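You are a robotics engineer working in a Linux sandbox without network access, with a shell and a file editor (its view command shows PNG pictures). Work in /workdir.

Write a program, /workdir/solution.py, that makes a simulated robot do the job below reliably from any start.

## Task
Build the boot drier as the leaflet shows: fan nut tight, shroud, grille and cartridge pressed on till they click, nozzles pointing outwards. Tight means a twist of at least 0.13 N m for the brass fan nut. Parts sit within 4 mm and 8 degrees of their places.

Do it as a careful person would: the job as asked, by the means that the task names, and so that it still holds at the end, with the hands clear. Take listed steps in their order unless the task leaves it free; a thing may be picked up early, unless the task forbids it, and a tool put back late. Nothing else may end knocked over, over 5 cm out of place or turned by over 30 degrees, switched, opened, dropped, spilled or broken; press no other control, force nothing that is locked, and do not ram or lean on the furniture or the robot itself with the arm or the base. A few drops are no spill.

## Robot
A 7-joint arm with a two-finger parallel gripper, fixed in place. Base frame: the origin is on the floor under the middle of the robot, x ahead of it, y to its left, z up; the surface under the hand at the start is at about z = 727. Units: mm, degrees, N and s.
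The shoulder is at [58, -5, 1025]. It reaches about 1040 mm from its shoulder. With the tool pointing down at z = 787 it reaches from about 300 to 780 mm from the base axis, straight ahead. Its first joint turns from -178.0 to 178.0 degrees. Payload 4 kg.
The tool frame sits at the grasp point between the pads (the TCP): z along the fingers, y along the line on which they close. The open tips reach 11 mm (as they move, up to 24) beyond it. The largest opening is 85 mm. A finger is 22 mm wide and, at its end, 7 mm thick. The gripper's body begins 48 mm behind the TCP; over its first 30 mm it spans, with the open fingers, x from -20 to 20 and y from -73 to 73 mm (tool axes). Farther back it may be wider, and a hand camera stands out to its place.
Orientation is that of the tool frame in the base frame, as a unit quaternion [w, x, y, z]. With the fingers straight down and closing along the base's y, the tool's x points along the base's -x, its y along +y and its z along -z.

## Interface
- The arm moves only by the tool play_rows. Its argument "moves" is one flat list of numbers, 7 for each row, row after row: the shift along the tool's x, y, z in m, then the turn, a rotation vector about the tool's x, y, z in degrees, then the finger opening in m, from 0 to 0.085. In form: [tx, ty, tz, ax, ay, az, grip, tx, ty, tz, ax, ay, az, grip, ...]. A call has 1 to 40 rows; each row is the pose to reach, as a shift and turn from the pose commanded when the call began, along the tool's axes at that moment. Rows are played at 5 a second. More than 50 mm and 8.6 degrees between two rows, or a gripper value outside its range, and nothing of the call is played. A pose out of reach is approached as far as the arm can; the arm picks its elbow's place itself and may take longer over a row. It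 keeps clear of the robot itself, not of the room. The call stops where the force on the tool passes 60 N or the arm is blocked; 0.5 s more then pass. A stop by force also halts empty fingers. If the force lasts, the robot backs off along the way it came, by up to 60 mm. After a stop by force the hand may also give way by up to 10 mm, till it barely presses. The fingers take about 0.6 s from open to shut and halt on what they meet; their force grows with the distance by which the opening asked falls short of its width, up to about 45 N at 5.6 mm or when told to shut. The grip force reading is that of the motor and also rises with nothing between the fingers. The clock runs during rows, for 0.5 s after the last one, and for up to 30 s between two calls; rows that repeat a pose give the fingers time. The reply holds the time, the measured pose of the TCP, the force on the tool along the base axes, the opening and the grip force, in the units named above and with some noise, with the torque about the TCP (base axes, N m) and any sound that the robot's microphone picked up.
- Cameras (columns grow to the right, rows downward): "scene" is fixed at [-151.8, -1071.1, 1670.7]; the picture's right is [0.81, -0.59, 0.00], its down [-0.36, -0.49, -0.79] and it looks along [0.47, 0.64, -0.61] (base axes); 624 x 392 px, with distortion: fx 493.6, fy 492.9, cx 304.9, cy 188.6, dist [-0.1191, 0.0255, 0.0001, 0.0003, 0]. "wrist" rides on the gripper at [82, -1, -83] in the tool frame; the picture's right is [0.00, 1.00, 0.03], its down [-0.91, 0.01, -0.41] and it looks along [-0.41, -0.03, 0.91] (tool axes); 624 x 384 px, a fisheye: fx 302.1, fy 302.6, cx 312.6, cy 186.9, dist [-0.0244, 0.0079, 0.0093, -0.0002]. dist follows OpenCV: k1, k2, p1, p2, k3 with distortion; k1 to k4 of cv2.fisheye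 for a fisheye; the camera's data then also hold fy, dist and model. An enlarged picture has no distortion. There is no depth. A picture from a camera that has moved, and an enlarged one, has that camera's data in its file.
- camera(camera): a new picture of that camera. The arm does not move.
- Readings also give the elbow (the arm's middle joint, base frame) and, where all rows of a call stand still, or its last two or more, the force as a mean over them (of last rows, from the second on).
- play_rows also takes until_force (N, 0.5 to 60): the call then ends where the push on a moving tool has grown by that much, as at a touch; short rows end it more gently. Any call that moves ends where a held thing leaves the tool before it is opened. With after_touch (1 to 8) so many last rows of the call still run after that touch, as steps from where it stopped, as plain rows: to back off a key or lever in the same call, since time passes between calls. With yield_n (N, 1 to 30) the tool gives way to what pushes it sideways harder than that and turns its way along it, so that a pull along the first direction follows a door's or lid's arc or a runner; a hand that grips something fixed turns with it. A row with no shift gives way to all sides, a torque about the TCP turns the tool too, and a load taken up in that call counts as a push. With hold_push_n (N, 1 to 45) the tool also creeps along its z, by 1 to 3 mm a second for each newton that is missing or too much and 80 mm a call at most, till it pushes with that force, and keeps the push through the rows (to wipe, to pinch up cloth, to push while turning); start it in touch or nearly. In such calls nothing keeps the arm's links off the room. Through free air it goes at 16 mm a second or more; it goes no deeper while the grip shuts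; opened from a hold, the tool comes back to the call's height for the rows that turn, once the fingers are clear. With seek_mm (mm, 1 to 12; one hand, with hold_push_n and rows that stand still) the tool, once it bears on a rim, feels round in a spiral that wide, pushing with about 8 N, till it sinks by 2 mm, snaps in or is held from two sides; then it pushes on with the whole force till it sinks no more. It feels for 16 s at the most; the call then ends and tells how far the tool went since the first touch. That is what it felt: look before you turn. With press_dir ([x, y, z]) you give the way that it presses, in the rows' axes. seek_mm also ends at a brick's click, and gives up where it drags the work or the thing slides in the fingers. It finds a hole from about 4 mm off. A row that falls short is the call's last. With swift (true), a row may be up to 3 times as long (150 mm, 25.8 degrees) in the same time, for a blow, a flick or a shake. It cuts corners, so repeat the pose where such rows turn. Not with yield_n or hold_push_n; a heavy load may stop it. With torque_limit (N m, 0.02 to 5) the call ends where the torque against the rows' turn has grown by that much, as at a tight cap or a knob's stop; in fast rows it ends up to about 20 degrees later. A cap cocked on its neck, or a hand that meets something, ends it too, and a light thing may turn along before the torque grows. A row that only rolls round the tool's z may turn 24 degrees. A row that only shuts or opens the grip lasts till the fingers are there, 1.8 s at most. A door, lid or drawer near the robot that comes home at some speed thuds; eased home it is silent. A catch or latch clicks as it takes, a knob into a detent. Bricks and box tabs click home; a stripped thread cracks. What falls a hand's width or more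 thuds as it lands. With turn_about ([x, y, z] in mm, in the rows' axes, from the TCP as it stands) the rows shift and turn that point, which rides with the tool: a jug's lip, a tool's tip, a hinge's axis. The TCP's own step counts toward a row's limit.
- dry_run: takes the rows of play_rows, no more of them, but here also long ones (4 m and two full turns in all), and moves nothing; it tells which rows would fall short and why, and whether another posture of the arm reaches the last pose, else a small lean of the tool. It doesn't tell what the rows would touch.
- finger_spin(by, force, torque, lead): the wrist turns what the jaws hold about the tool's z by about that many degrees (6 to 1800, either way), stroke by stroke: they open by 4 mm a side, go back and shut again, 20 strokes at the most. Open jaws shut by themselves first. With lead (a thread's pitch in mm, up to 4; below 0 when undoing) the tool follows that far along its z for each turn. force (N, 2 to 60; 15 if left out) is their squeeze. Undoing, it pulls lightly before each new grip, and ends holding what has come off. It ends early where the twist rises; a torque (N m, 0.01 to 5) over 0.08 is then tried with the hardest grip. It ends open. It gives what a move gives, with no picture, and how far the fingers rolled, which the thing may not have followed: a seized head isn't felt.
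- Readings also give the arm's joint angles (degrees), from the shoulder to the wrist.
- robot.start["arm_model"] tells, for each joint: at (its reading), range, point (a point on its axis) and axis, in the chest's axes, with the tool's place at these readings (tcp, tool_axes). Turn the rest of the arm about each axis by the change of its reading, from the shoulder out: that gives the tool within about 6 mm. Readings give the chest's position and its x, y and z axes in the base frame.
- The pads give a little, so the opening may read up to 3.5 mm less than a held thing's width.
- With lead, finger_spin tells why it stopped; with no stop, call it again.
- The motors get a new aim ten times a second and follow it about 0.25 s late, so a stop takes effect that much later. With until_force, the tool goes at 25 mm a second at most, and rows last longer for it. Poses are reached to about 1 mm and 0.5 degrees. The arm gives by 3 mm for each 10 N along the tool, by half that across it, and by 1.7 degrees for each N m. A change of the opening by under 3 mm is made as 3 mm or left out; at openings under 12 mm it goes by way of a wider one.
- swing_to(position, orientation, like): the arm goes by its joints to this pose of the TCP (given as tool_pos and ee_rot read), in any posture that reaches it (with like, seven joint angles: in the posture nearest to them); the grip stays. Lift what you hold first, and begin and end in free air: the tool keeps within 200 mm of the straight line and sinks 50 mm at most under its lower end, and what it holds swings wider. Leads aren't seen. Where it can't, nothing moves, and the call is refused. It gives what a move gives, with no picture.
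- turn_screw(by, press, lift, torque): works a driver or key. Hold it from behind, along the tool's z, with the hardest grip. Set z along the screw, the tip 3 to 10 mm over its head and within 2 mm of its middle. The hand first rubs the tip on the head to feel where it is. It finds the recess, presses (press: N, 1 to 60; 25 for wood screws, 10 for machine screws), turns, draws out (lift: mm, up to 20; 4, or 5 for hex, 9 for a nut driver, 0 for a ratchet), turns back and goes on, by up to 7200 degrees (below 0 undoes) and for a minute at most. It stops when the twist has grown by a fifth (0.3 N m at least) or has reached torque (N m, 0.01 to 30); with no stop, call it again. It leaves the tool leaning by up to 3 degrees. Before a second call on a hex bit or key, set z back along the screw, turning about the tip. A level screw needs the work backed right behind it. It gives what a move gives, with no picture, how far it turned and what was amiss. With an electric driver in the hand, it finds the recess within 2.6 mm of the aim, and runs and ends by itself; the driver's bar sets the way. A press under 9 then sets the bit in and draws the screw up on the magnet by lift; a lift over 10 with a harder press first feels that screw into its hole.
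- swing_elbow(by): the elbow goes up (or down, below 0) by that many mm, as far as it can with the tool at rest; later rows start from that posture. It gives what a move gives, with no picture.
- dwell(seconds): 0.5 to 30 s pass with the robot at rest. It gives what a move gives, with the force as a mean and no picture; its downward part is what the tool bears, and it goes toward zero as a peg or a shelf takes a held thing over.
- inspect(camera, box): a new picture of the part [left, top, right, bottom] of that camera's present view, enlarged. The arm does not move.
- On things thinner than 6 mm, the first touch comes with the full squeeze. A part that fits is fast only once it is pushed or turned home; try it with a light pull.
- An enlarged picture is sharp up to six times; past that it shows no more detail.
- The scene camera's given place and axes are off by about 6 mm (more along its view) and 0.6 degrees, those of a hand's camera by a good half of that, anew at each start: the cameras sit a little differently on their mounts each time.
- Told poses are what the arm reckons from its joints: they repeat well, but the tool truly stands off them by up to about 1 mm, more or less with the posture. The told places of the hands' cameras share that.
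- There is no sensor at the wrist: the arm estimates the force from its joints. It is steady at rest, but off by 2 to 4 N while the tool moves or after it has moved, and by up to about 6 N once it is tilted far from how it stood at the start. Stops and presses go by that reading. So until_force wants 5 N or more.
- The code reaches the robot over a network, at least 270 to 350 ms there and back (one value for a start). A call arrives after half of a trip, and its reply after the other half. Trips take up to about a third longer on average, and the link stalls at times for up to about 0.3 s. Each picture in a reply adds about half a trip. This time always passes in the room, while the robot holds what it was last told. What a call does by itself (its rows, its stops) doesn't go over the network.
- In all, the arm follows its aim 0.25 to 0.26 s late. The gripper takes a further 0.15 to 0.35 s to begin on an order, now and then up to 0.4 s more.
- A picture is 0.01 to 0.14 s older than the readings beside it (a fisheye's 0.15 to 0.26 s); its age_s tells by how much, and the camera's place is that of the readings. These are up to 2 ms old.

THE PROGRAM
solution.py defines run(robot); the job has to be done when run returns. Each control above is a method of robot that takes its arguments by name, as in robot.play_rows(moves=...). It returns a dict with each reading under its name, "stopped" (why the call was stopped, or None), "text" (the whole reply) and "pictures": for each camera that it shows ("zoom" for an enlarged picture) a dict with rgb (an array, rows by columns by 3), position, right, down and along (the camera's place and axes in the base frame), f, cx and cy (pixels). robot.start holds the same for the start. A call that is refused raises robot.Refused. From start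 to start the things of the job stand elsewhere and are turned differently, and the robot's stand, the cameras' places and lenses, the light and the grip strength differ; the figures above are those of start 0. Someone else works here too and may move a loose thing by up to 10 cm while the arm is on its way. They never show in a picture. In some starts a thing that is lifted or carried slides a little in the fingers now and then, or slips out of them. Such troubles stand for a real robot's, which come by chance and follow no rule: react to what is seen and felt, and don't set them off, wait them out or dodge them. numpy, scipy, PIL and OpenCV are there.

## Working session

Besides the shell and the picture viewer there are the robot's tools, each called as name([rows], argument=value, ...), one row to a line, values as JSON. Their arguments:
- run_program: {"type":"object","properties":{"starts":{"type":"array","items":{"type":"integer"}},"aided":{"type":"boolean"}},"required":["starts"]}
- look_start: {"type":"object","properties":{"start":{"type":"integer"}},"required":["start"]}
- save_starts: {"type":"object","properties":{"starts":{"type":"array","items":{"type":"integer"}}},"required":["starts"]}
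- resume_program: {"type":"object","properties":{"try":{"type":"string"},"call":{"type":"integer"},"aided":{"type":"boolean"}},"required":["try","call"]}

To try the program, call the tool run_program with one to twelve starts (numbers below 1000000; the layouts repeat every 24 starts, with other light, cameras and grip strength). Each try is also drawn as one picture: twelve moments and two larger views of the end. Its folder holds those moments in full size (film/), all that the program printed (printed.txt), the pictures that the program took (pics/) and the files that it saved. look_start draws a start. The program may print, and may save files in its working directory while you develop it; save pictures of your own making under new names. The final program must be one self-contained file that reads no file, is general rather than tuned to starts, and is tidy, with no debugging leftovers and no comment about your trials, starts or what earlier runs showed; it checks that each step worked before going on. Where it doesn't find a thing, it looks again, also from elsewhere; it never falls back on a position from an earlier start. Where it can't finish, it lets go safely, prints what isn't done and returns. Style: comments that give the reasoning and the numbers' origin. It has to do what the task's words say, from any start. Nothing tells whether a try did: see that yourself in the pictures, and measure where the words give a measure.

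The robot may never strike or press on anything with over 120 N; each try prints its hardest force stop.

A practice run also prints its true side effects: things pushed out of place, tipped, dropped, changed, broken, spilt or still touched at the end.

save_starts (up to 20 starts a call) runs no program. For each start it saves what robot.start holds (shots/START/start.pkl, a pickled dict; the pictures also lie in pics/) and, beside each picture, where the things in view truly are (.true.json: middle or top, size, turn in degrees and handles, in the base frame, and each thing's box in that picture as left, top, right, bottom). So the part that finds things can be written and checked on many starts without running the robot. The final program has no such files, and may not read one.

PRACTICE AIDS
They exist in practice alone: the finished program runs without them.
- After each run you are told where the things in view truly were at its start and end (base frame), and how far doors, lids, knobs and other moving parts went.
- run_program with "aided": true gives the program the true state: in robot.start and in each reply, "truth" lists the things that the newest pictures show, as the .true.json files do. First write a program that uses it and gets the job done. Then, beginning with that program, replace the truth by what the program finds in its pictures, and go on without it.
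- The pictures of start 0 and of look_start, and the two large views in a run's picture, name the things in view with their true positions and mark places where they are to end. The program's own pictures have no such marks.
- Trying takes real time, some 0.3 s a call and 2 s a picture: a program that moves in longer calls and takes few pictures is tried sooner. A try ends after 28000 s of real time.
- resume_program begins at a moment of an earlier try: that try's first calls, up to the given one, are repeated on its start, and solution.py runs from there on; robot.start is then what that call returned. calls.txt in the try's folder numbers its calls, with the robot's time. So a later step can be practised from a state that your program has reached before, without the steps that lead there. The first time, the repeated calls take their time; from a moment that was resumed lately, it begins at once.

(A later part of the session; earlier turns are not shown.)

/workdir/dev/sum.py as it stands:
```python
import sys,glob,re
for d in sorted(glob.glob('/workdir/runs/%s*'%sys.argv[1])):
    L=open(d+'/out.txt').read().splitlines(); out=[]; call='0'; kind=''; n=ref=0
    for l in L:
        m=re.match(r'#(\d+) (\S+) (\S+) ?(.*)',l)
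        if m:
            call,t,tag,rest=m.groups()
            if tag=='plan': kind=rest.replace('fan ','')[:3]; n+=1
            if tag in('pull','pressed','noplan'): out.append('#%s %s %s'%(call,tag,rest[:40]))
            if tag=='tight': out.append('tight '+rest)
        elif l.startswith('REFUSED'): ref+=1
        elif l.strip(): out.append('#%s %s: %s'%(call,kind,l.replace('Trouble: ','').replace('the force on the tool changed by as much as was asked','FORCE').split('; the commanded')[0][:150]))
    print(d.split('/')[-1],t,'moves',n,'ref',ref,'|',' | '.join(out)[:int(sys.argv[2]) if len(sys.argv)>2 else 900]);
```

run_program(starts=[169,175,177,178,179,180,182,183,184,186,188,189])

```text
start 169: the program ran to its end; ended at 1915 s after 834 calls; force stops 0; side effects: none; picture: runs/030_start169/film.png
truly, at the start (base frame, mm): boot drier base middle [750.0, -32.0, 795.0], turned -75.0 degrees; grey drip dish middle [529.0, 325.0, 757.0], turned 34.0 degrees; long white duct middle [800.0, 202.0, 795.0], turned -28.0 degrees; short yellow duct middle [663.0, 389.0, 785.0], turned 69.0 degrees; orange nozzle middle [722.0, -307.0, 799.0], turned -88.0 degrees; grey drip dish middle [537.0, 154.0, 757.0], turned 14.0 degrees; long white duct middle [703.0, 277.0, 807.0], turned 92.0 degrees; short yellow duct middle [607.0, 395.0, 785.0], turned -34.0 degrees; orange nozzle middle [660.0, -384.0, 766.0], turned -108.0 degrees; grey drip dish middle [377.0, 353.0, 752.0], turned 118.0 degrees; long white duct middle [635.0, 205.0, 807.0], turned 92.0 degrees; orange nozzle middle [573.0, -312.0, 799.0], turned -88.0 degrees; grey drip dish middle [382.0, 179.0, 753.0], turned 161.0 degrees; long white duct middle [633.0, 275.0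, 807.0], turned 92.0 degrees; orange nozzle middle [418.0, -287.0, 766.0], turned 136.0 degrees; black fan rotor middle [497.0, 35.0, 762.0], turned 47.0 degrees
truly, at the end (base frame, mm): boot drier base middle [752.0, -33.0, 795.0], turned -75.0 degrees; grey drip dish middle [824.0, -121.0, 802.0], turned 105.0 degrees; long white duct middle [688.0, 57.0, 864.0], turned -75.0 degrees; short yellow duct middle [695.0, 57.0, 938.0], turned 15.0 degrees; orange nozzle middle [842.0, -142.0, 941.0], turned -75.0 degrees; grey drip dish middle [770.0, 79.0, 806.0], turned -75.0 degrees; long white duct middle [775.0, 80.0, 857.0], turned 105.0 degrees; short yellow duct middle [781.0, 81.0, 930.0], turned 15.0 degrees; orange nozzle middle [695.0, 78.0, 1005.0], turned 105.0 degrees; grey drip dish middle [684.0, 56.0, 813.0], turned 105.0 degrees; long white duct middle [742.0, -144.0, 860.0], turned 106.0 degrees; orange nozzle middle [755.0, -165.0, 949.0], turned -74.0 degrees; grey drip dish middle [738.0, -144.0, 809.0], turned -75.0 degrees; long white duct middle [829.0, -121.0, 853.0], turned 15.0 degrees; orange nozzle middle [782.0, 102.0, 998.0], turned 105.0 degrees; white air filter middle [785.0, -25.0, 859.0], turned -73.0 degrees

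start 175: the program ran to its end; ended at 1833 s after 851 calls; force stops 0; side effects: none; picture: runs/030_start175/film.png
truly, at the start (base frame, mm): boot drier base middle [747.0, -69.0, 784.0], turned -75.0 degrees; grey drip dish middle [522.0, 344.0, 744.0], turned -91.0 degrees; long white duct middle [808.0, 202.0, 782.0], turned 14.0 degrees; short yellow duct middle [668.0, 416.0, 760.0], turned 170.0 degrees; orange nozzle middle [784.0, -321.0, 753.0], turned 135.0 degrees; grey drip dish middle [564.0, 178.0, 744.0], turned -16.0 degrees; long white duct middle [706.0, 276.0, 794.0], turned 93.0 degrees; short yellow duct middle [611.0, 391.0, 772.0], turned 70.0 degrees; orange nozzle middle [667.0, -312.0, 786.0], turned -87.0 degrees; grey drip dish middle [368.0, 344.0, 739.0], turned -24.0 degrees; long white duct middle [641.0, 201.0, 794.0], turned 93.0 degrees; orange nozzle middle [415.0, -322.0, 741.0], turned -30.0 degrees; grey drip dish middle [453.0, 193.0, 744.0], turned 104.0 degrees; long white duct middle [574.0, 273.0, 794.0], turned 155.0 degrees; orange nozzle middle [606.0, -386.0, 760.0], turned -82.0 degrees; black fan rotor middle [503.0, 61.0, 749.0], turned -6.0 degrees
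truly, at the end (base frame, mm): boot drier base middle [747.0, -69.0, 784.0], turned -75.0 degrees; grey drip dish middle [730.0, -180.0, 797.0], turned -75.0 degrees; long white duct middle [677.0, 21.0, 848.0], turned 15.0 degrees; short yellow duct middle [677.0, 21.0, 922.0], turned -165.0 degrees; orange nozzle middle [672.0, 42.0, 989.0], turned 105.0 degrees; grey drip dish middle [816.0, -158.0, 797.0], turned -75.0 degrees; long white duct middle [817.0, -158.0, 848.0], turned 104.0 degrees; short yellow duct middle [764.0, 44.0, 922.0], turned 105.0 degrees; orange nozzle middle [822.0, -179.0, 937.0], turned -76.0 degrees; grey drip dish middle [764.0, 44.0, 797.0], turned 105.0 degrees; long white duct middle [764.0, 44.0, 848.0], turned 105.0 degrees; orange nozzle middle [759.0, 66.0, 989.0], turned 105.0 degrees; grey drip dish middle [677.0, 21.0, 797.0], turned 104.0 degrees; long white duct middle [730.0, -181.0, 848.0], turned -165.0 degrees; orange nozzle middle [736.0, -202.0, 937.0], turned -75.0 degrees; white air filter middle [773.0, -61.0, 852.0], turned -104.0 degrees

start 177: the program ran to its end; ended at 2315 s after 1040 calls; force stops 0; side effects: none; picture: runs/030_start177/film.png
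truly, at the start (base frame, mm): boot drier base middle [725.0, -98.0, 783.0], turned -6.0 degrees; grey drip dish middle [531.0, 390.0, 745.0], turned 8.0 degrees; long white duct middle [773.0, 155.0, 795.0], turned -171.0 degrees; short yellow duct middle [621.0, 395.0, 773.0], turned 101.0 degrees; orange nozzle middle [733.0, -303.0, 787.0], turned -90.0 degrees; grey drip dish middle [563.0, 190.0, 745.0], turned 168.0 degrees; long white duct middle [731.0, 281.0, 795.0], turned 90.0 degrees; short yellow duct middle [661.0, 351.0, 773.0], turned 90.0 degrees; orange nozzle middle [714.0, -381.0, 754.0], turned 40.0 degrees; grey drip dish middle [417.0, 303.0, 742.0], turned -13.0 degrees; long white duct middle [661.0, 211.0, 795.0], turned 90.0 degrees; orange nozzle middle [458.0, -360.0, 754.0], turned 103.0 degrees; grey drip dish middle [437.0, 213.0, 745.0], turned 41.0 degrees; long white duct middle [661.0, 281.0, 795.0], turned 90.0 degrees; orange nozzle middle [520.0, -404.0, 754.0], turned 128.0 degrees; black fan rotor middle [532.0, 111.0, 750.0], turned 75.0 degrees
truly, at the end (base frame, mm): boot drier base middle [726.0, -98.0, 783.0], turned -6.0 degrees; grey drip dish middle [835.0, -65.0, 794.0], turned -7.0 degrees; long white duct middle [629.0, -41.0, 849.0], turned 174.0 degrees; short yellow duct middle [630.0, -41.0, 923.0], turned -6.0 degrees; orange nozzle middle [849.0, -156.0, 934.0], turned -7.0 degrees; grey drip dish middle [629.0, -42.0, 798.0], turned -6.0 degrees; long white duct middle [835.0, -64.0, 845.0], turned 84.0 degrees; short yellow duct middle [621.0, -131.0, 923.0], turned -6.0 degrees; orange nozzle middle [609.0, -39.0, 990.0], turned 173.0 degrees; grey drip dish middle [825.0, -154.0, 794.0], turned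 174.0 degrees; long white duct middle [619.0, -131.0, 849.0], turned 84.0 degrees; orange nozzle middle [859.0, -67.0, 934.0], turned -6.0 degrees; grey drip dish middle [619.0, -131.0, 798.0], turned -6.0 degrees; long white duct middle [826.0, -154.0, 845.0], turned -7.0 degrees; orange nozzle middle [600.0, -129.0, 990.0], turned 174.0 degrees; white air filter middle [730.0, -70.0, 850.0], turned 114.0 degrees

start 178: the program ran to its end; ended at 2130 s after 952 calls; force stops 0; side effects: none; picture: runs/030_start178/film.png
truly, at the start (base frame, mm): boot drier base middle [690.0, -126.0, 797.0], turned 159.0 degrees; grey drip dish middle [542.0, 382.0, 759.0], turned -127.0 degrees; long white duct middle [771.0, 218.0, 797.0], turned -55.0 degrees; short yellow duct middle [675.0, 427.0, 787.0], turned 50.0 degrees; orange nozzle middle [688.0, -279.0, 802.0], turned -91.0 degrees; grey drip dish middle [542.0, 242.0, 759.0], turned 61.0 degrees; long white duct middle [703.0, 305.0, 809.0], turned 89.0 degrees; short yellow duct middle [633.0, 307.0, 787.0], turned 89.0 degrees; orange nozzle middle [595.0, -388.0, 768.0], turned -66.0 degrees; grey drip dish middle [390.0, 409.0, 756.0], turned 0.0 degrees; long white duct middle [632.0, 237.0, 809.0], turned 89.0 degrees; orange nozzle middle [538.0, -275.0, 802.0], turned -91.0 degrees; grey drip dish middle [394.0, 234.0, 758.0], turned -41.0 degrees; long white duct middle [635.0, 377.0, 809.0], turned 89.0 degrees; orange nozzle middle [450.0, -263.0, 802.0], turned -9.0 degrees; black fan rotor middle [515.0, 157.0, 764.0], turned -18.0 degrees
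truly, at the end (base frame, mm): boot drier base middle [692.0, -126.0, 797.0], turned 159.0 degrees; grey drip dish middle [773.0, -206.0, 809.0], turned 159.0 degrees; long white duct middle [580.0, -131.0, 864.0], turned -111.0 degrees; short yellow duct middle [776.0, -205.0, 934.0], turned -21.0 degrees; orange nozzle middle [594.0, -39.0, 953.0], turned 159.0 degrees; grey drip dish middle [612.0, -47.0, 812.0], turned 159.0 degrees; long white duct middle [613.0, -47.0, 863.0], turned 69.0 degrees; short yellow duct middle [808.0, -121.0, 933.0], turned -21.0 degrees; orange nozzle middle [562.0, -123.0, 953.0], turned 159.0 degrees; grey drip dish middle [805.0, -121.0, 808.0], turned 159.0 degrees; long white duct middle [807.0, -121.0, 859.0], turned -21.0 degrees; orange nozzle middle [798.0, -212.0, 1000.0], turned -20.0 degrees; grey drip dish middle [579.0, -131.0, 813.0], turned -21.0 degrees; long white duct middle [775.0, -205.0, 860.0], turned 69.0 degrees; orange nozzle middle [831.0, -129.0, 1000.0], turned -21.0 degrees; white air filter middle [684.0, -152.0, 865.0], turned 115.0 degrees

start 179: the program ran to its end; ended at 2971 s after 1284 calls; force stops 0; side effects: none; picture: runs/030_start179/film.png
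truly, at the start (base frame, mm): boot drier base middle [626.0, -39.0, 786.0], turned -72.0 degrees; grey drip dish middle [461.0, 391.0, 746.0], turned -171.0 degrees; long white duct middle [519.0, 275.0, 796.0], turned -27.0 degrees; short yellow duct middle [562.0, 393.0, 774.0], turned -55.0 degrees; orange nozzle middle [681.0, -345.0, 755.0], turned 72.0 degrees; grey drip dish middle [374.0, 77.0, 746.0], turned 121.0 degrees; long white duct middle [650.0, 286.0, 796.0], turned 95.0 degrees; short yellow duct middle [532.0, 217.0, 774.0], turned -147.0 degrees; orange nozzle middle [782.0, -373.0, 750.0], turned 114.0 degrees; grey drip dish middle [320.0, 327.0, 742.0], turned -23.0 degrees; long white duct middle [577.0, 150.0, 796.0], turned 63.0 degrees; orange nozzle middle [386.0, -361.0, 746.0], turned -34.0 degrees; grey drip dish middle [332.0, 184.0, 741.0], turned 82.0 degrees; long white duct middle [580.0, 280.0, 796.0], turned 95.0 degrees; orange nozzle middle [500.0, -421.0, 755.0], turned 97.0 degrees; black fan rotor middle [491.0, -212.0, 751.0], turned -14.0 degrees
truly, at the end (base frame, mm): boot drier base middle [626.0, -40.0, 786.0], turned -72.0 degrees; grey drip dish middle [702.0, -125.0, 799.0], turned 108.0 degrees; long white duct middle [551.0, 45.0, 850.0], turned -162.0 degrees; short yellow duct middle [637.0, 73.0, 924.0], turned 17.0 degrees; orange nozzle middle [623.0, -173.0, 939.0], turned -73.0 degrees; grey drip dish middle [637.0, 73.0, 799.0], turned -72.0 degrees; long white duct middle [637.0, 73.0, 850.0], turned -162.0 degrees; short yellow duct middle [551.0, 45.0, 924.0], turned -162.0 degrees; orange nozzle middle [708.0, -145.0, 939.0], turned -72.0 degrees; grey drip dish middle [616.0, -153.0,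 799.0], turned 108.0 degrees; long white duct middle [616.0, -152.0, 850.0], turned -73.0 degrees; orange nozzle middle [630.0, 94.0, 991.0], turned 107.0 degrees; grey drip dish middle [552.0, 45.0, 799.0], turned -72.0 degrees; long white duct middle [701.0, -124.0, 850.0], turned 108.0 degrees; orange nozzle middle [544.0, 66.0, 991.0], turned 108.0 degrees; white air filter middle [653.0, -31.0, 853.0], turned -84.0 degrees

start 180: the program ran to its end; ended at 1742 s after 779 calls; force stops 0; side effects: none; picture: runs/030_start180/film.png
truly, at the start (base frame, mm): boot drier base middle [658.0, -88.0, 800.0], turned -77.0 degrees; grey drip dish middle [512.0, 325.0, 760.0], turned 147.0 degrees; long white duct middle [721.0, 130.0, 810.0], turned 156.0 degrees; short yellow duct middle [599.0, 349.0, 788.0], turned 0.0 degrees; orange nozzle middle [744.0, -455.0, 764.0], turned -160.0 degrees; grey drip dish middle [536.0, 136.0, 760.0], turned -70.0 degrees; long white duct middle [674.0, 239.0, 810.0], turned 90.0 degrees; short yellow duct middle [671.0, 380.0, 776.0], turned -10.0 degrees; orange nozzle middle [699.0, -391.0, 769.0], turned -125.0 degrees; grey drip dish middle [433.0, 263.0, 760.0], turned 108.0 degrees; long white duct middle [603.0, 169.0, 810.0], turned 90.0 degrees; orange nozzle middle [501.0, -348.0, 782.0], turned 45.0 degrees; grey drip dish middle [335.0, 176.0, 748.0], turned -79.0 degrees; long white duct middle [604.0, 239.0, 810.0], turned 90.0 degrees; orange nozzle middle [382.0, -369.0, 769.0], turned -5.0 degrees; black fan rotor middle [397.0, -170.0, 765.0], turned 19.0 degrees
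truly, at the end (base frame, mm): boot drier base middle [658.0, -88.0, 800.0], turned -77.0 degrees; grey drip dish middle [678.0, 24.0, 813.0], turned 103.0 degrees; long white duct middle [590.0, 3.0, 864.0], turned 103.0 degrees; short yellow duct middle [590.0, 3.0, 938.0], turned 104.0 degrees; orange nozzle middle [585.0, 24.0, 1005.0], turned 104.0 degrees; grey drip dish middle [639.0, -200.0, 813.0], turned 103.0 degrees; long white duct middle [678.0, 24.0, 864.0], turned -166.0 degrees; short yellow duct middle [678.0, 24.0, 938.0], turned 14.0 degrees; orange nozzle middle [643.0, -221.0, 953.0], turned -77.0 degrees; grey drip dish middle [726.0, -179.0, 813.0], turned 103.0 degrees; long white duct middle [638.0, -199.0, 864.0], turned -167.0 degrees; orange nozzle middle [730.0, -200.0, 953.0], turned -77.0 degrees; grey drip dish middle [591.0, 3.0, 813.0], turned -77.0 degrees; long white duct middle [726.0, -179.0, 864.0], turned -167.0 degrees; orange nozzle middle [673.0, 45.0, 1005.0], turned 105.0 degrees; white air filter middle [685.0, -81.0, 867.0], turned -71.0 degrees

start 182: the program ran to its end; ended at 1867 s after 832 calls; force stops 0; side effects: none; picture: runs/030_start182/film.png
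truly, at the start (base frame, mm): boot drier base middle [644.0, -219.0, 798.0], turned -94.0 degrees; grey drip dish middle [594.0, 183.0, 758.0], turned 161.0 degrees; long white duct middle [818.0, 15.0, 796.0], turned -33.0 degrees; short yellow duct middle [669.0, 113.0, 786.0], turned 85.0 degrees; orange nozzle middle [799.0, -447.0, 755.0], turned 161.0 degrees; grey drip dish middle [571.0, 87.0, 758.0], turned 134.0 degrees; long white duct middle [689.0, 233.0, 808.0], turned -35.0 degrees; short yellow duct middle [675.0, 183.0, 786.0], turned 85.0 degrees; orange nozzle middle [617.0, -469.0, 800.0], turned -95.0 degrees; grey drip dish middle [490.0, 193.0, 758.0], turned 50.0 degrees; long white duct middle [663.0, 43.0, 808.0], turned 85.0 degrees; orange nozzle middle [527.0, -536.0, 774.0], turned -114.0 degrees; grey drip dish middle [401.0, 106.0, 752.0], turned 28.0 degrees; long white duct middle [744.0, 177.0, 808.0], turned 85.0 degrees; orange nozzle middle [403.0, -519.0, 767.0], turned 123.0 degrees; black fan rotor middle [479.0, -45.0, 763.0], turned 160.0 degrees
truly, at the end (base frame, mm): boot drier base middle [644.0, -219.0, 798.0], turned -94.0 degrees; grey drip dish middle [683.0, -326.0, 811.0], turned 86.0 degrees; long white duct middle [606.0, -112.0, 862.0], turned -93.0 degrees; short yellow duct middle [606.0, -112.0, 936.0], turned 176.0 degrees; orange nozzle middle [607.0, -90.0, 1003.0], turned 86.0 degrees; grey drip dish middle [696.0, -118.0, 811.0], turned -93.0 degrees; long white duct middle [592.0, -320.0, 862.0], turned 87.0 degrees; short yellow duct middle [696.0, -119.0, 936.0], turned 86.0 degrees; orange nozzle middle [682.0, -348.0, 951.0], turned -94.0 degrees; grey drip dish middle [593.0, -321.0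, 811.0], turned 86.0 degrees; long white duct middle [696.0, -118.0, 862.0], turned -94.0 degrees; orange nozzle middle [591.0, -342.0, 951.0], turned -93.0 degrees; grey drip dish middle [606.0, -112.0, 811.0], turned 86.0 degrees; long white duct middle [683.0, -326.0, 862.0], turned 86.0 degrees; orange nozzle middle [698.0, -97.0, 1003.0], turned 86.0 degrees; white air filter middle [672.0, -220.0, 865.0], turned -124.0 degrees

start 183: the program ran to its end; ended at 2022 s after 917 calls; force stops 0; side effects: none; picture: runs/030_start183/film.png
truly, at the start (base frame, mm): boot drier base middle [669.0, -86.0, 793.0], turned -86.0 degrees; grey drip dish middle [545.0, 307.0, 753.0], turned 37.0 degrees; long white duct middle [739.0, 134.0, 803.0], turned -46.0 degrees; short yellow duct middle [649.0, 395.0, 769.0], turned 36.0 degrees; orange nozzle middle [676.0, -392.0, 762.0], turned -108.0 degrees; grey drip dish middle [568.0, 155.0, 753.0], turned 51.0 degrees; long white duct middle [712.0, 248.0, 803.0], turned 93.0 degrees; short yellow duct middle [559.0, 479.0, 749.0], turned 175.0 degrees; orange nozzle middle [800.0, -399.0, 762.0], turned -1.0 degrees; grey drip dish middle [386.0, 319.0, 749.0], turned -119.0 degrees; long white duct middle [646.0, 174.0, 803.0], turned 93.0 degrees; orange nozzle middle [556.0, -330.0, 770.0], turned 96.0 degrees; grey drip dish middle [464.0, 166.0, 753.0], turned -100.0 degrees; long white duct middle [642.0, 244.0, 803.0], turned 93.0 degrees; orange nozzle middle [472.0, -447.0, 762.0], turned -60.0 degrees; black fan rotor middle [477.0, 42.0, 758.0], turned -12.0 degrees
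truly, at the end (base frame, mm): boot drier base middle [669.0, -86.0, 793.0], turned -86.0 degrees; grey drip dish middle [721.0, -187.0, 806.0], turned -87.0 degrees; long white duct middle [618.0, 15.0, 857.0], turned -86.0 degrees; short yellow duct middle [708.0, 20.0, 931.0], turned 4.0 degrees; orange nozzle middle [706.0, 42.0, 999.0], turned 93.0 degrees; grey drip dish middle [708.0, 20.0, 806.0], turned -86.0 degrees; long white duct middle [708.0, 20.0, 857.0], turned 94.0 degrees; short yellow duct middle [618.0, 15.0, 931.0], turned 4.0 degrees; orange nozzle middle [616.0, 37.0, 999.0], turned 94.0 degrees; grey drip dish middle [618.0, 15.0, 806.0], turned 94.0 degrees; long white duct middle [631.0, -193.0, 857.0], turned 94.0 degrees; orange nozzle middle [723.0, -208.0, 947.0], turned -86.0 degrees; grey drip dish middle [631.0, -193.0, 806.0], turned 94.0 degrees; long white duct middle [721.0, -187.0, 857.0], turned 94.0 degrees; orange nozzle middle [633.0, -214.0, 947.0], turned -86.0 degrees; white air filter middle [698.0, -84.0, 860.0], turned 6.0 degrees

start 184: the program ran to its end; ended at 2402 s after 1024 calls; force stops 0; side effects: none; picture: runs/030_start184/film.png
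truly, at the start (base frame, mm): boot drier base middle [648.0, -135.0, 790.0], turned -100.0 degrees; grey drip dish middle [547.0, 237.0, 750.0], turned -85.0 degrees; long white duct middle [779.0, 94.0, 800.0], turned 148.0 degrees; short yellow duct middle [666.0, 93.0, 778.0], turned 89.0 degrees; orange nozzle middle [829.0, -428.0, 747.0], turned 107.0 degrees; grey drip dish middle [578.0, 116.0, 750.0], turned 173.0 degrees; long white duct middle [738.0, 232.0, 800.0], turned 89.0 degrees; short yellow duct middle [672.0, 274.0, 778.0], turned -45.0 degrees; orange nozzle middle [647.0, -564.0, 759.0], turned -109.0 degrees; grey drip dish middle [404.0, 254.0, 745.0], turned -143.0 degrees; long white duct middle [737.0, 162.0, 800.0], turned 89.0 degrees; orange nozzle middle [600.0, -433.0, 769.0], turned 46.0 degrees; grey drip dish middle [460.0, 154.0, 750.0], turned -152.0 degrees; long white duct middle [667.0, 163.0, 800.0], turned 89.0 degrees; orange nozzle middle [471.0, -529.0, 759.0], turned -158.0 degrees; black fan rotor middle [503.0, 13.0, 755.0], turned -68.0 degrees
truly, at the end (base frame, mm): boot drier base middle [648.0, -135.0, 790.0], turned -100.0 degrees; grey drip dish middle [712.0, -41.0, 803.0], turned 79.0 degrees; long white duct middle [622.0, -25.0, 854.0], turned 169.0 degrees; short yellow duct middle [712.0, -41.0, 928.0], turned -10.0 degrees; orange nozzle middle [581.0, -251.0, 943.0], turned -100.0 degrees; grey drip dish middle [674.0, -246.0, 803.0], turned -100.0 degrees; long white duct middle [674.0, -245.0, 854.0], turned 80.0 degrees; short yellow duct middle [623.0, -25.0, 928.0], turned -101.0 degrees; orange nozzle middle [716.0, -20.0, 995.0], turned 80.0 degrees; grey drip dish middle [586.0, -230.0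, 803.0], turned 80.0 degrees; long white duct middle [585.0, -229.0, 854.0], turned 170.0 degrees; orange nozzle middle [670.0, -267.0, 943.0], turned -100.0 degrees; grey drip dish middle [623.0, -25.0, 803.0], turned -100.0 degrees; long white duct middle [711.0, -41.0, 854.0], turned 170.0 degrees; orange nozzle middle [627.0, -3.0, 995.0], turned 79.0 degrees; white air filter middle [677.0, -140.0, 857.0], turned 169.0 degrees

start 186: the program ran to its end; ended at 3000 s after 1260 calls; force stops 0; side effects: none; picture: runs/030_start186/film.png
truly, at the start (base frame, mm): boot drier base middle [634.0, -127.0, 797.0], turned 81.0 degrees; grey drip dish middle [521.0, 278.0, 757.0], turned -20.0 degrees; long white duct middle [769.0, 125.0, 795.0], turned -4.0 degrees; short yellow duct middle [671.0, 320.0, 785.0], turned 30.0 degrees; orange nozzle middle [763.0, -374.0, 754.0], turned -169.0 degrees; grey drip dish middle [540.0, 160.0, 757.0], turned -56.0 degrees; long white duct middle [695.0, 204.0, 807.0], turned 86.0 degrees; short yellow duct middle [620.0, 139.0, 785.0], turned 86.0 degrees; orange nozzle middle [673.0, -497.0, 766.0], turned 6.0 degrees; grey drip dish middle [424.0, 295.0, 757.0], turned 61.0 degrees; long white duct middle [630.0, 279.0, 807.0], turned 86.0 degrees; orange nozzle middle [504.0, -422.0, 766.0], turned 59.0 degrees; grey drip dish middle [441.0, 124.0, 757.0], turned 64.0 degrees; long white duct middle [625.0, 209.0, 807.0], turned 86.0 degrees; orange nozzle middle [386.0, -374.0, 766.0], turned 1.0 degrees; black fan rotor middle [467.0, 38.0, 762.0], turned 46.0 degrees
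truly, at the end (base frame, mm): boot drier base middle [632.0, -135.0, 797.0], turned 81.0 degrees; grey drip dish middle [660.0, -245.0, 810.0], turned 81.0 degrees; long white duct middle [604.0, -25.0, 861.0], turned 81.0 degrees; short yellow duct middle [571.0, -230.0, 935.0], turned 79.0 degrees; orange nozzle middle [566.0, -251.0, 1002.0], turned -102.0 degrees; grey drip dish middle [604.0, -24.0, 810.0], turned -99.0 degrees; long white duct middle [571.0, -230.0, 861.0], turned 80.0 degrees; short yellow duct middle [660.0, -244.0, 935.0], turned 81.0 degrees; orange nozzle middle [607.0, -3.0, 950.0], turned 81.0 degrees; grey drip dish middle [571.0, -230.0, 810.0], turned -99.0 degrees; long white duct middle [660.0, -244.0, 861.0], turned 81.0 degrees; orange nozzle middle [696.0, -17.0, 950.0], turned 81.0 degrees; grey drip dish middle [693.0, -39.0, 810.0], turned -99.0 degrees; long white duct middle [693.0, -39.0, 861.0], turned 81.0 degrees; orange nozzle middle [657.0, -266.0, 1002.0], turned -99.0 degrees; white air filter middle [605.0, -131.0, 864.0], turned 155.0 degrees

start 188: the program ran to its end; ended at 2140 s after 933 calls; force stops 0; side effects: none; picture: runs/030_start188/film.png
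truly, at the start (base frame, mm): boot drier base middle [671.0, -196.0, 794.0], turned -3.0 degrees; grey drip dish middle [541.0, 226.0, 756.0], turned 157.0 degrees; long white duct middle [625.0, 9.0, 806.0], turned -144.0 degrees; short yellow duct middle [674.0, 347.0, 772.0], turned 134.0 degrees; orange nozzle middle [686.0, -382.0, 798.0], turned -91.0 degrees; grey drip dish middle [543.0, 109.0, 756.0], turned 83.0 degrees; long white duct middle [693.0, 202.0, 806.0], turned 89.0 degrees; short yellow duct middle [600.0, 413.0, 752.0], turned -88.0 degrees; orange nozzle middle [611.0, -381.0, 798.0], turned -91.0 degrees; grey drip dish middle [414.0, 285.0, 756.0], turned -148.0 degrees; long white duct middle [622.0, 133.0, 806.0], turned 89.0 degrees; orange nozzle middle [621.0, -503.0, 765.0], turned -90.0 degrees; grey drip dish middle [425.0, 103.0, 756.0], turned 177.0 degrees; long white duct middle [623.0, 203.0, 806.0], turned 89.0 degrees; orange nozzle middle [417.0, -476.0, 765.0], turned 120.0 degrees; black fan rotor middle [538.0, 2.0, 761.0], turned 127.0 degrees
truly, at the end (base frame, mm): boot drier base middle [672.0, -196.0, 794.0], turned -3.0 degrees; grey drip dish middle [567.0, -235.0, 809.0], turned -3.0 degrees; long white duct middle [572.0, -145.0, 860.0], turned 177.0 degrees; short yellow duct middle [569.0, -236.0, 934.0], turned 87.0 degrees; orange nozzle middle [798.0, -248.0, 945.0], turned -3.0 degrees; grey drip dish middle [779.0, -157.0, 805.0], turned -3.0 degrees; long white duct middle [780.0, -157.0, 856.0], turned -3.0 degrees; short yellow duct middle [574.0, -146.0, 934.0], turned 87.0 degrees; orange nozzle middle [803.0, -158.0, 945.0], turned -3.0 degrees; grey drip dish middle [572.0, -145.0, 809.0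], turned 177.0 degrees; long white duct middle [568.0, -235.0, 860.0], turned 87.0 degrees; orange nozzle middle [549.0, -235.0, 1001.0], turned 177.0 degrees; grey drip dish middle [774.0, -247.0, 805.0], turned -3.0 degrees; long white duct middle [775.0, -246.0, 856.0], turned -3.0 degrees; orange nozzle middle [553.0, -145.0, 1001.0], turned 177.0 degrees; white air filter middle [675.0, -167.0, 861.0], turned 119.0 degrees

start 189: the program ran to its end; ended at 2595 s after 1130 calls; force stops 0; side effects: none; picture: runs/030_start189/film.png
truly, at the start (base frame, mm): boot drier base middle [653.0, 21.0, 796.0], turned 49.0 degrees; grey drip dish middle [493.0, 350.0, 756.0], turned 103.0 degrees; long white duct middle [662.0, 249.0, 806.0], turned 93.0 degrees; short yellow duct middle [585.0, 385.0, 784.0], turned 93.0 degrees; orange nozzle middle [778.0, -268.0, 757.0], turned 104.0 degrees; grey drip dish middle [519.0, 227.0, 756.0], turned 13.0 degrees; long white duct middle [655.0, 389.0, 806.0], turned 93.0 degrees; short yellow duct middle [659.0, 319.0, 784.0], turned 93.0 degrees; orange nozzle middle [617.0, -266.0, 799.0], turned 127.0 degrees; grey drip dish middle [321.0, 318.0, 751.0], turned -49.0 degrees; long white duct middle [592.0, 246.0, 806.0], turned 93.0 degrees; orange nozzle middle [369.0, -324.0, 761.0], turned 69.0 degrees; grey drip dish middle [428.0, 228.0, 756.0], turned 85.0 degrees; long white duct middle [643.0, 529.0, 752.0], turned 133.0 degrees; orange nozzle middle [531.0, -310.0, 765.0], turned 42.0 degrees; black fan rotor middle [444.0, 129.0, 761.0], turned 42.0 degrees
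truly, at the end (base frame, mm): boot drier base middle [653.0, 21.0, 796.0], turned 50.0 degrees; grey drip dish middle [686.0, 129.0, 809.0], turned -130.0 degrees; long white duct middle [619.0, -87.0, 860.0], turned 50.0 degrees; short yellow duct middle [619.0, -88.0, 934.0], turned 50.0 degrees; orange nozzle middle [537.0, -46.0, 1001.0], turned -130.0 degrees; grey drip dish middle [754.0, 71.0, 809.0], turned 49.0 degrees; long white duct middle [754.0, 71.0, 860.0], turned 50.0 degrees; short yellow duct middle [551.0, -29.0, 934.0], turned -130.0 degrees; orange nozzle middle [769.0, 87.0, 949.0], turned 50.0 degrees; grey drip dish middle [551.0, -29.0, 809.0], turned 50.0 degrees; long white duct middle [686.0, 129.0, 860.0], turned -131.0 degrees; orange nozzle middle [606.0, -105.0, 1001.0], turned -130.0 degrees; grey drip dish middle [619.0, -87.0, 809.0], turned -130.0 degrees; long white duct middle [551.0, -29.0, 860.0], turned 140.0 degrees; orange nozzle middle [700.0, 146.0, 949.0], turned 49.0 degrees; white air filter middle [631.0, 39.0, 863.0], turned -118.0 degrees
```

```bash
cd /workdir && python dev/sum.py 030 1200; wc -l src/*.py; cat mk.sh
```

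```text
030_start169 1914s/2585 moves 22 ref 1 | tight 2070 [] | #662 sho: the short duct has slipped out of the fingers | #832 noz: The boot drier is built.
030_start175 1832s/2568 moves 22 ref 0 | tight 2250 [] | #850 noz: The boot drier is built.
030_start177 2314s/2961 moves 28 ref 0 | #118 nut: the fingers did not get the fan nut | #137 noplan fan nut | #182 nut: the fan nut is not where it was seen | #201 nut: the fan nut is not where it was seen | #222 nut: the fan nut is not where it was seen | tight 2250 [] | #1039 noz: The boot drier is built.
030_start178 2130s/2806 moves 26 ref 0 | tight 2340 [] | #431 gri: the grille is not where it was seen | #615 dri: the drip dish has slipped out of the fingers | #660 lon: the long duct has slipped out of the fingers | #680 lon: the long duct has slipped out of the fingers | #950 noz: The boot drier is built.
030_start179 2970s/3479 moves 30 ref 2 | #261 nut: the fan nut has slipped out of the fingers | tight 2160 [] | #1023 noz: the nozzle has slipped out of the fingers | #1280 noz: The boot drier is built.
030_start180 1742s/2444 moves 21 ref 0 | tight 2070 [] | #778 noz: The boot drier is built.
030_start182 1867s/2389 moves 23 ref 0 | tight 2070 [] | #830 noz: The boot drier is built.
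030_start183 2022s/2730 moves 24 ref 0 | tight 2160 [] | #915 noz: The boot drier is built.
030_start184 2402s/3236 moves 25 ref 0 | tight 2070 [] | #861 noz: the nozzle did not go in | #873 noz: the nozzle did not go in | #1022 noz: The boot drier is built.
030_start186 3000s/4044 moves 28 ref 0 | tight 2250 [] | #404 car: the cartridge did not go in | #416 car: the cartridge did not go in | #867 noz: the nozzle did not go in | #879 noz: the nozzle did not go in | #981 noz: the nozzle did not go in | #996 noz: the nozzle did not go in | #1258 noz: The boot drier is built.
030_start188 2140s/2912 moves 25 ref 1 | tight 2160 [] | #930 noz: The boot drier is built.
030_start189 2594s/3227 moves 27 ref 0 | #260 nut: the fingers did not get the fan nut | tight 2160 [] | #882 noz: the nozzle is not where it was seen | #1129 noz: The boot drier is built.
   238 src/a_geometry.py
   146 src/b_parts.py
   388 src/c_vision.py
   300 src/d_scene.py
   212 src/e_arm.py
   464 src/f_planning.py
   176 src/g_worker.py
   396 src/h_job.py
  2320 total
#!/bin/sh
# dev build: src + hooks + optional extra line(s)
cd /workdir; cat src/*.py dev/tail.py > solution.py; for x in "$@"; do echo "$x" >> solution.py; done; python -c "
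import runpy; runpy.run_path('solution.py')" && wc -l solution.py
```

```bash
cd /workdir && cat src/g_worker.py
```

```text
# ---------------------------------------------------------------------------
# Getting about and looking.
# ---------------------------------------------------------------------------

TABLE = 727.0  # about the table's height, as the robot's description gives it; the cameras find the true one


class Trouble(Exception):
    """A step did not go as planned."""


def bearing(point):
    return np.degrees(np.arctan2(point[1], point[0]))


def table_colour(views):
    """The table is grey and fills most of each picture, so the middle colour is the camera's cast."""
    pixels = np.vstack([view.image[::8, ::8].reshape(-1, 3) for view in views])
    pixels = pixels[(pixels.max(1) < 240) & (pixels.min(1) > 25)]
    return np.median(pixels / pixels.mean(1, keepdims=True), 0)


class Scout:
    """Moves the arm clear of what is known, and keeps that knowledge up to date."""

    def __init__(self, robot):
        self.arm, self.scene = Arm(robot), None
        self.load, self.in_hand, self.width = None, np.eye(4), 0  # the part that is held, its pose in the tool frame, its width
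        self.stance = None  # the one that the hand is down at, and has to back out of
        self.unsure = []  # points round which things may not be as they are believed to be

    def check(self, trouble=None):
        """Makes sure that nothing has stopped a move and that the load is still there."""
        if self.load:
            self.load.pose = self.arm.pose @ self.in_hand
            if self.arm.opening < self.width / 2 - 0.5 or 'left the tool' in str(trouble):
                self.scene.parts.remove(self.load)
                self.scene.lost += [Thing(self.load.kind, self.stance.part)] if self.stance else []
                trouble, self.load = f'the {self.load.kind.name} has slipped out of the fingers', None
        if trouble:
            self.unsure.append(apply(self.arm.pose, 20 * UP))
            raise Trouble(trouble)

    def travel(self, goal, joints):
        """Swings to a pose by a clear way. Tells whether there was one."""
        arm, refused, obstacles = self.arm, [], self.scene and Obstacles(self.scene, self.load)
        shapes = [(hand(round(arm.opening)).shape, np.eye(4))] + ([(self.load.kind.shape, self.in_hand)] if self.load else [])
        if obstacles and any(obstacles.room(shape, arm.pose @ offset) < 1 for shape, offset in shapes):
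            self.check(arm.line(shift(z=HOVER) @ arm.aim, until_force=15))
        if np.all(np.less(gap(arm.pose, goal), (10, 3))):
            self.check(arm.line(goal))
            return True
        while len(refused) < (4 if obstacles else 1):
            ends = (arm.pose, arm.joints), (goal, joints)
            stops = obstacles.route(*ends, shapes, refused) if obstacles else ends
            try:
                for origin, stop in itertools.pairwise(stops):
                    refused.append(stop[1])
                    self.check(arm.swing(origin[1], *stop))
                    refused.pop()
                return bool(stops)
            except arm.robot.Refused:
                pass
        return False

    def hover(self, point):
        """Swings to a point with the fingers down. Tells whether there was a way."""
        tool = shift(*point) @ turn(z=bearing(point) + 180) @ turn(y=180)
        return any(self.travel(tool, joints) for joints in sorted(postures(tool), key=awkwardness)[:2])

    def look(self, point, radius, eyes):
        """A list with one view of a ball, from the best of these (cost, eye, heading) that can be reached, or with none."""
        arm, choices = self.arm, []
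        for cost, eye, heading in eyes:
            tool = arm.looking(eye, point, bearing(point) + heading)
            choices += [(cost + awkwardness(q) + np.abs(q - arm.joints).max() / 200, tool, q) for q in postures(tool)]
        obstacles, tries = self.scene and Obstacles(self.scene), 4
        for _, tool, joints in sorted(choices, key=lambda c: c[0]):
            if tries and (not obstacles or obstacles.crowding(hand(85).shape, tool, 15) + obstacles.forearm_crowding(joints) < 1):
                if self.travel(tool, joints):
                    return [arm.picture(point, radius)]
                tries -= 1
        return []

    def look_down(self, point, height, radius):
        """A view from overhead, or from as near to that as the arm reaches."""
        return self.look(point, radius, [(abs(back) / 100, point + height * UP - back * unit(point * (1, 1, 0)), 0)
                                         for back in range(-40, 400, 40)])

    def look_around(self, point, radius, sides=((180, 10, 0), (110, 35, 0), (-110, 35, 0))):
        """Views from several sides. Each is a bearing (180 is the robot's side), a lean and the camera's heading."""
        views, near = [], (-40, -20, 0, 20, 40)
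        for side, lean, heading in sides:
            views += self.look(point, radius, [
                ((abs(aside) + abs(roll)) / 30 + abs(steeper) / 10 + farther / 60,
                 apply(shift(*point) @ turn(z=bearing(point) + side + aside) @ turn(y=lean - steeper), (200 + radius + farther) * UP),
                 heading + roll)
                for aside, roll, steeper, farther in itertools.product(near, near, (10, 0, -10, -20), (0, 100))])
        return views

    def scan(self, height):
        """Views from a grid over the mat and a hand's width round it; each place is in two to four of them."""
        return [view for i, x in enumerate((-480, -255, -30, 195, 420)) for y in (-150, 50, 250)[::(-1) ** i]
                for view in self.look_down(apply(self.scene.mat.pose, (x, y, 0)), height, 235)]

    def find_workplace(self):
        """Finds the base and the mat from high up: first straight ahead, then more to the sides, then nearer."""
        views = []
        for places in ([(630, -200), (630, 20), (630, 240)], [(500, 450), (760, 0), (500, -450)], [(450, -150), (450, 150)]):
            aside = np.random.uniform(-80, 80) if self.scene else 0  # a second try should not get the same pictures
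            views += [view for x, y in places for view in self.look_down(np.array([x, y + aside, TABLE]), 550, 330)]
            self.arm.white = table_colour(views)
            for view in views:
                view.white, view.colours = self.arm.white, {}
            base = find_base(views, TABLE + MAT_HEIGHT)
            mat = base and find_mat(views, base)
            if mat:
                return mat, base
        raise Trouble('the base and its mat were not found')

    def survey(self):
        arm = self.arm
        scene = self.scene = Scene(*self.find_workplace())
        views = self.scan(480)
        scene.map_strangers(views)
        sides = (100, 35, 0), (180, 15, 120), (180, 40, 0), (180, 15, -120), (-100, 35, 0)
        close = self.look_around(apply(scene.base.pose, 65 * UP), 140, sides)
        arm.mount_error = calibrate(scene, views + close, arm.mount_error)
        if min(scene.base.score, scene.mat.score) < LIKELY:
            arm.mount_error = np.eye(4)
            raise Trouble('the views of the base and its mat do not agree')
        scene.update(views, scene.in_the_open)
        scene.map_strangers(views)
        self.search(PARTS, (400,))
        scene.map_strangers(views)

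    def study(self, point, radius=110):
        self.scene.update(self.look_around(point, radius), self.scene.in_the_open)

    def search(self, kinds, heights):
        """Looks closer at doubtful finds. While a part of these kinds is missing, scans the table again from each height."""
        scene, studied = self.scene, []
        for height in (*heights, None):
            for _ in range(8):
                hints = [hint for hint in scene.hints if scene.missing(hint.kind)]
                leads = [lead for lead in scene.doubtful() + hints if lead.kind in kinds
                         and all(length(lead.middle - point) > 50 for point in studied)]
                if leads:
                    studied.append(max(leads, key=lambda lead: lead.score).middle)
                    self.study(studied[-1])
            scene.hints = []
            if not height or not any(map(scene.missing, kinds)):
                break
            scene.update(self.scan(height), scene.in_the_open)

    def measure_base(self):
        """Measures the base from three sides, and gives these views. If it is not where it was, finds it from high up."""
        scene = self.scene
        for _ in range(3):
            top = max(apply(inverse(scene.base.pose), thing.skin)[:, 2].max()
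                      for thing in (scene.base, *filter(scene.on_base, scene.parts)))
            views = self.look_around(apply(scene.base.pose, (DECK + top) / 2 * UP), 130 + top / 3)
            # The more is built in, the less shows of the base itself; but all except the ducts sit on it with hardly any play.
            firm = [part for part in scene.parts if part.built_in and part.kind not in PEGS]
            riders, others = [(part.kind, inverse(scene.base.pose) @ part.pose) for part in firm], set(scene.parts) - set(firm)
            starts = scene.base.pose, fit(BASE, scene.base.pose, views, others, (14, 10, 7, 4), doubt(10, 4), None, riders)[0]
            where, score = best_fit(BASE, starts, views, others, (3, 2, 1.5), doubt(3, 1), BASE.marks, riders)
            DBG('base', None, None, score, (inverse(scene.base.pose) @ where)[:3, 3], rotation_vector(inverse(scene.base.pose) @ where))
            if score > LIKELY:
                scene.move(scene.base, where)
                return views
            for thing, found in zip((scene.mat, scene.base), self.find_workplace()):
                scene.move(thing, found.pose)
        raise Trouble('the base could not be measured')
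```

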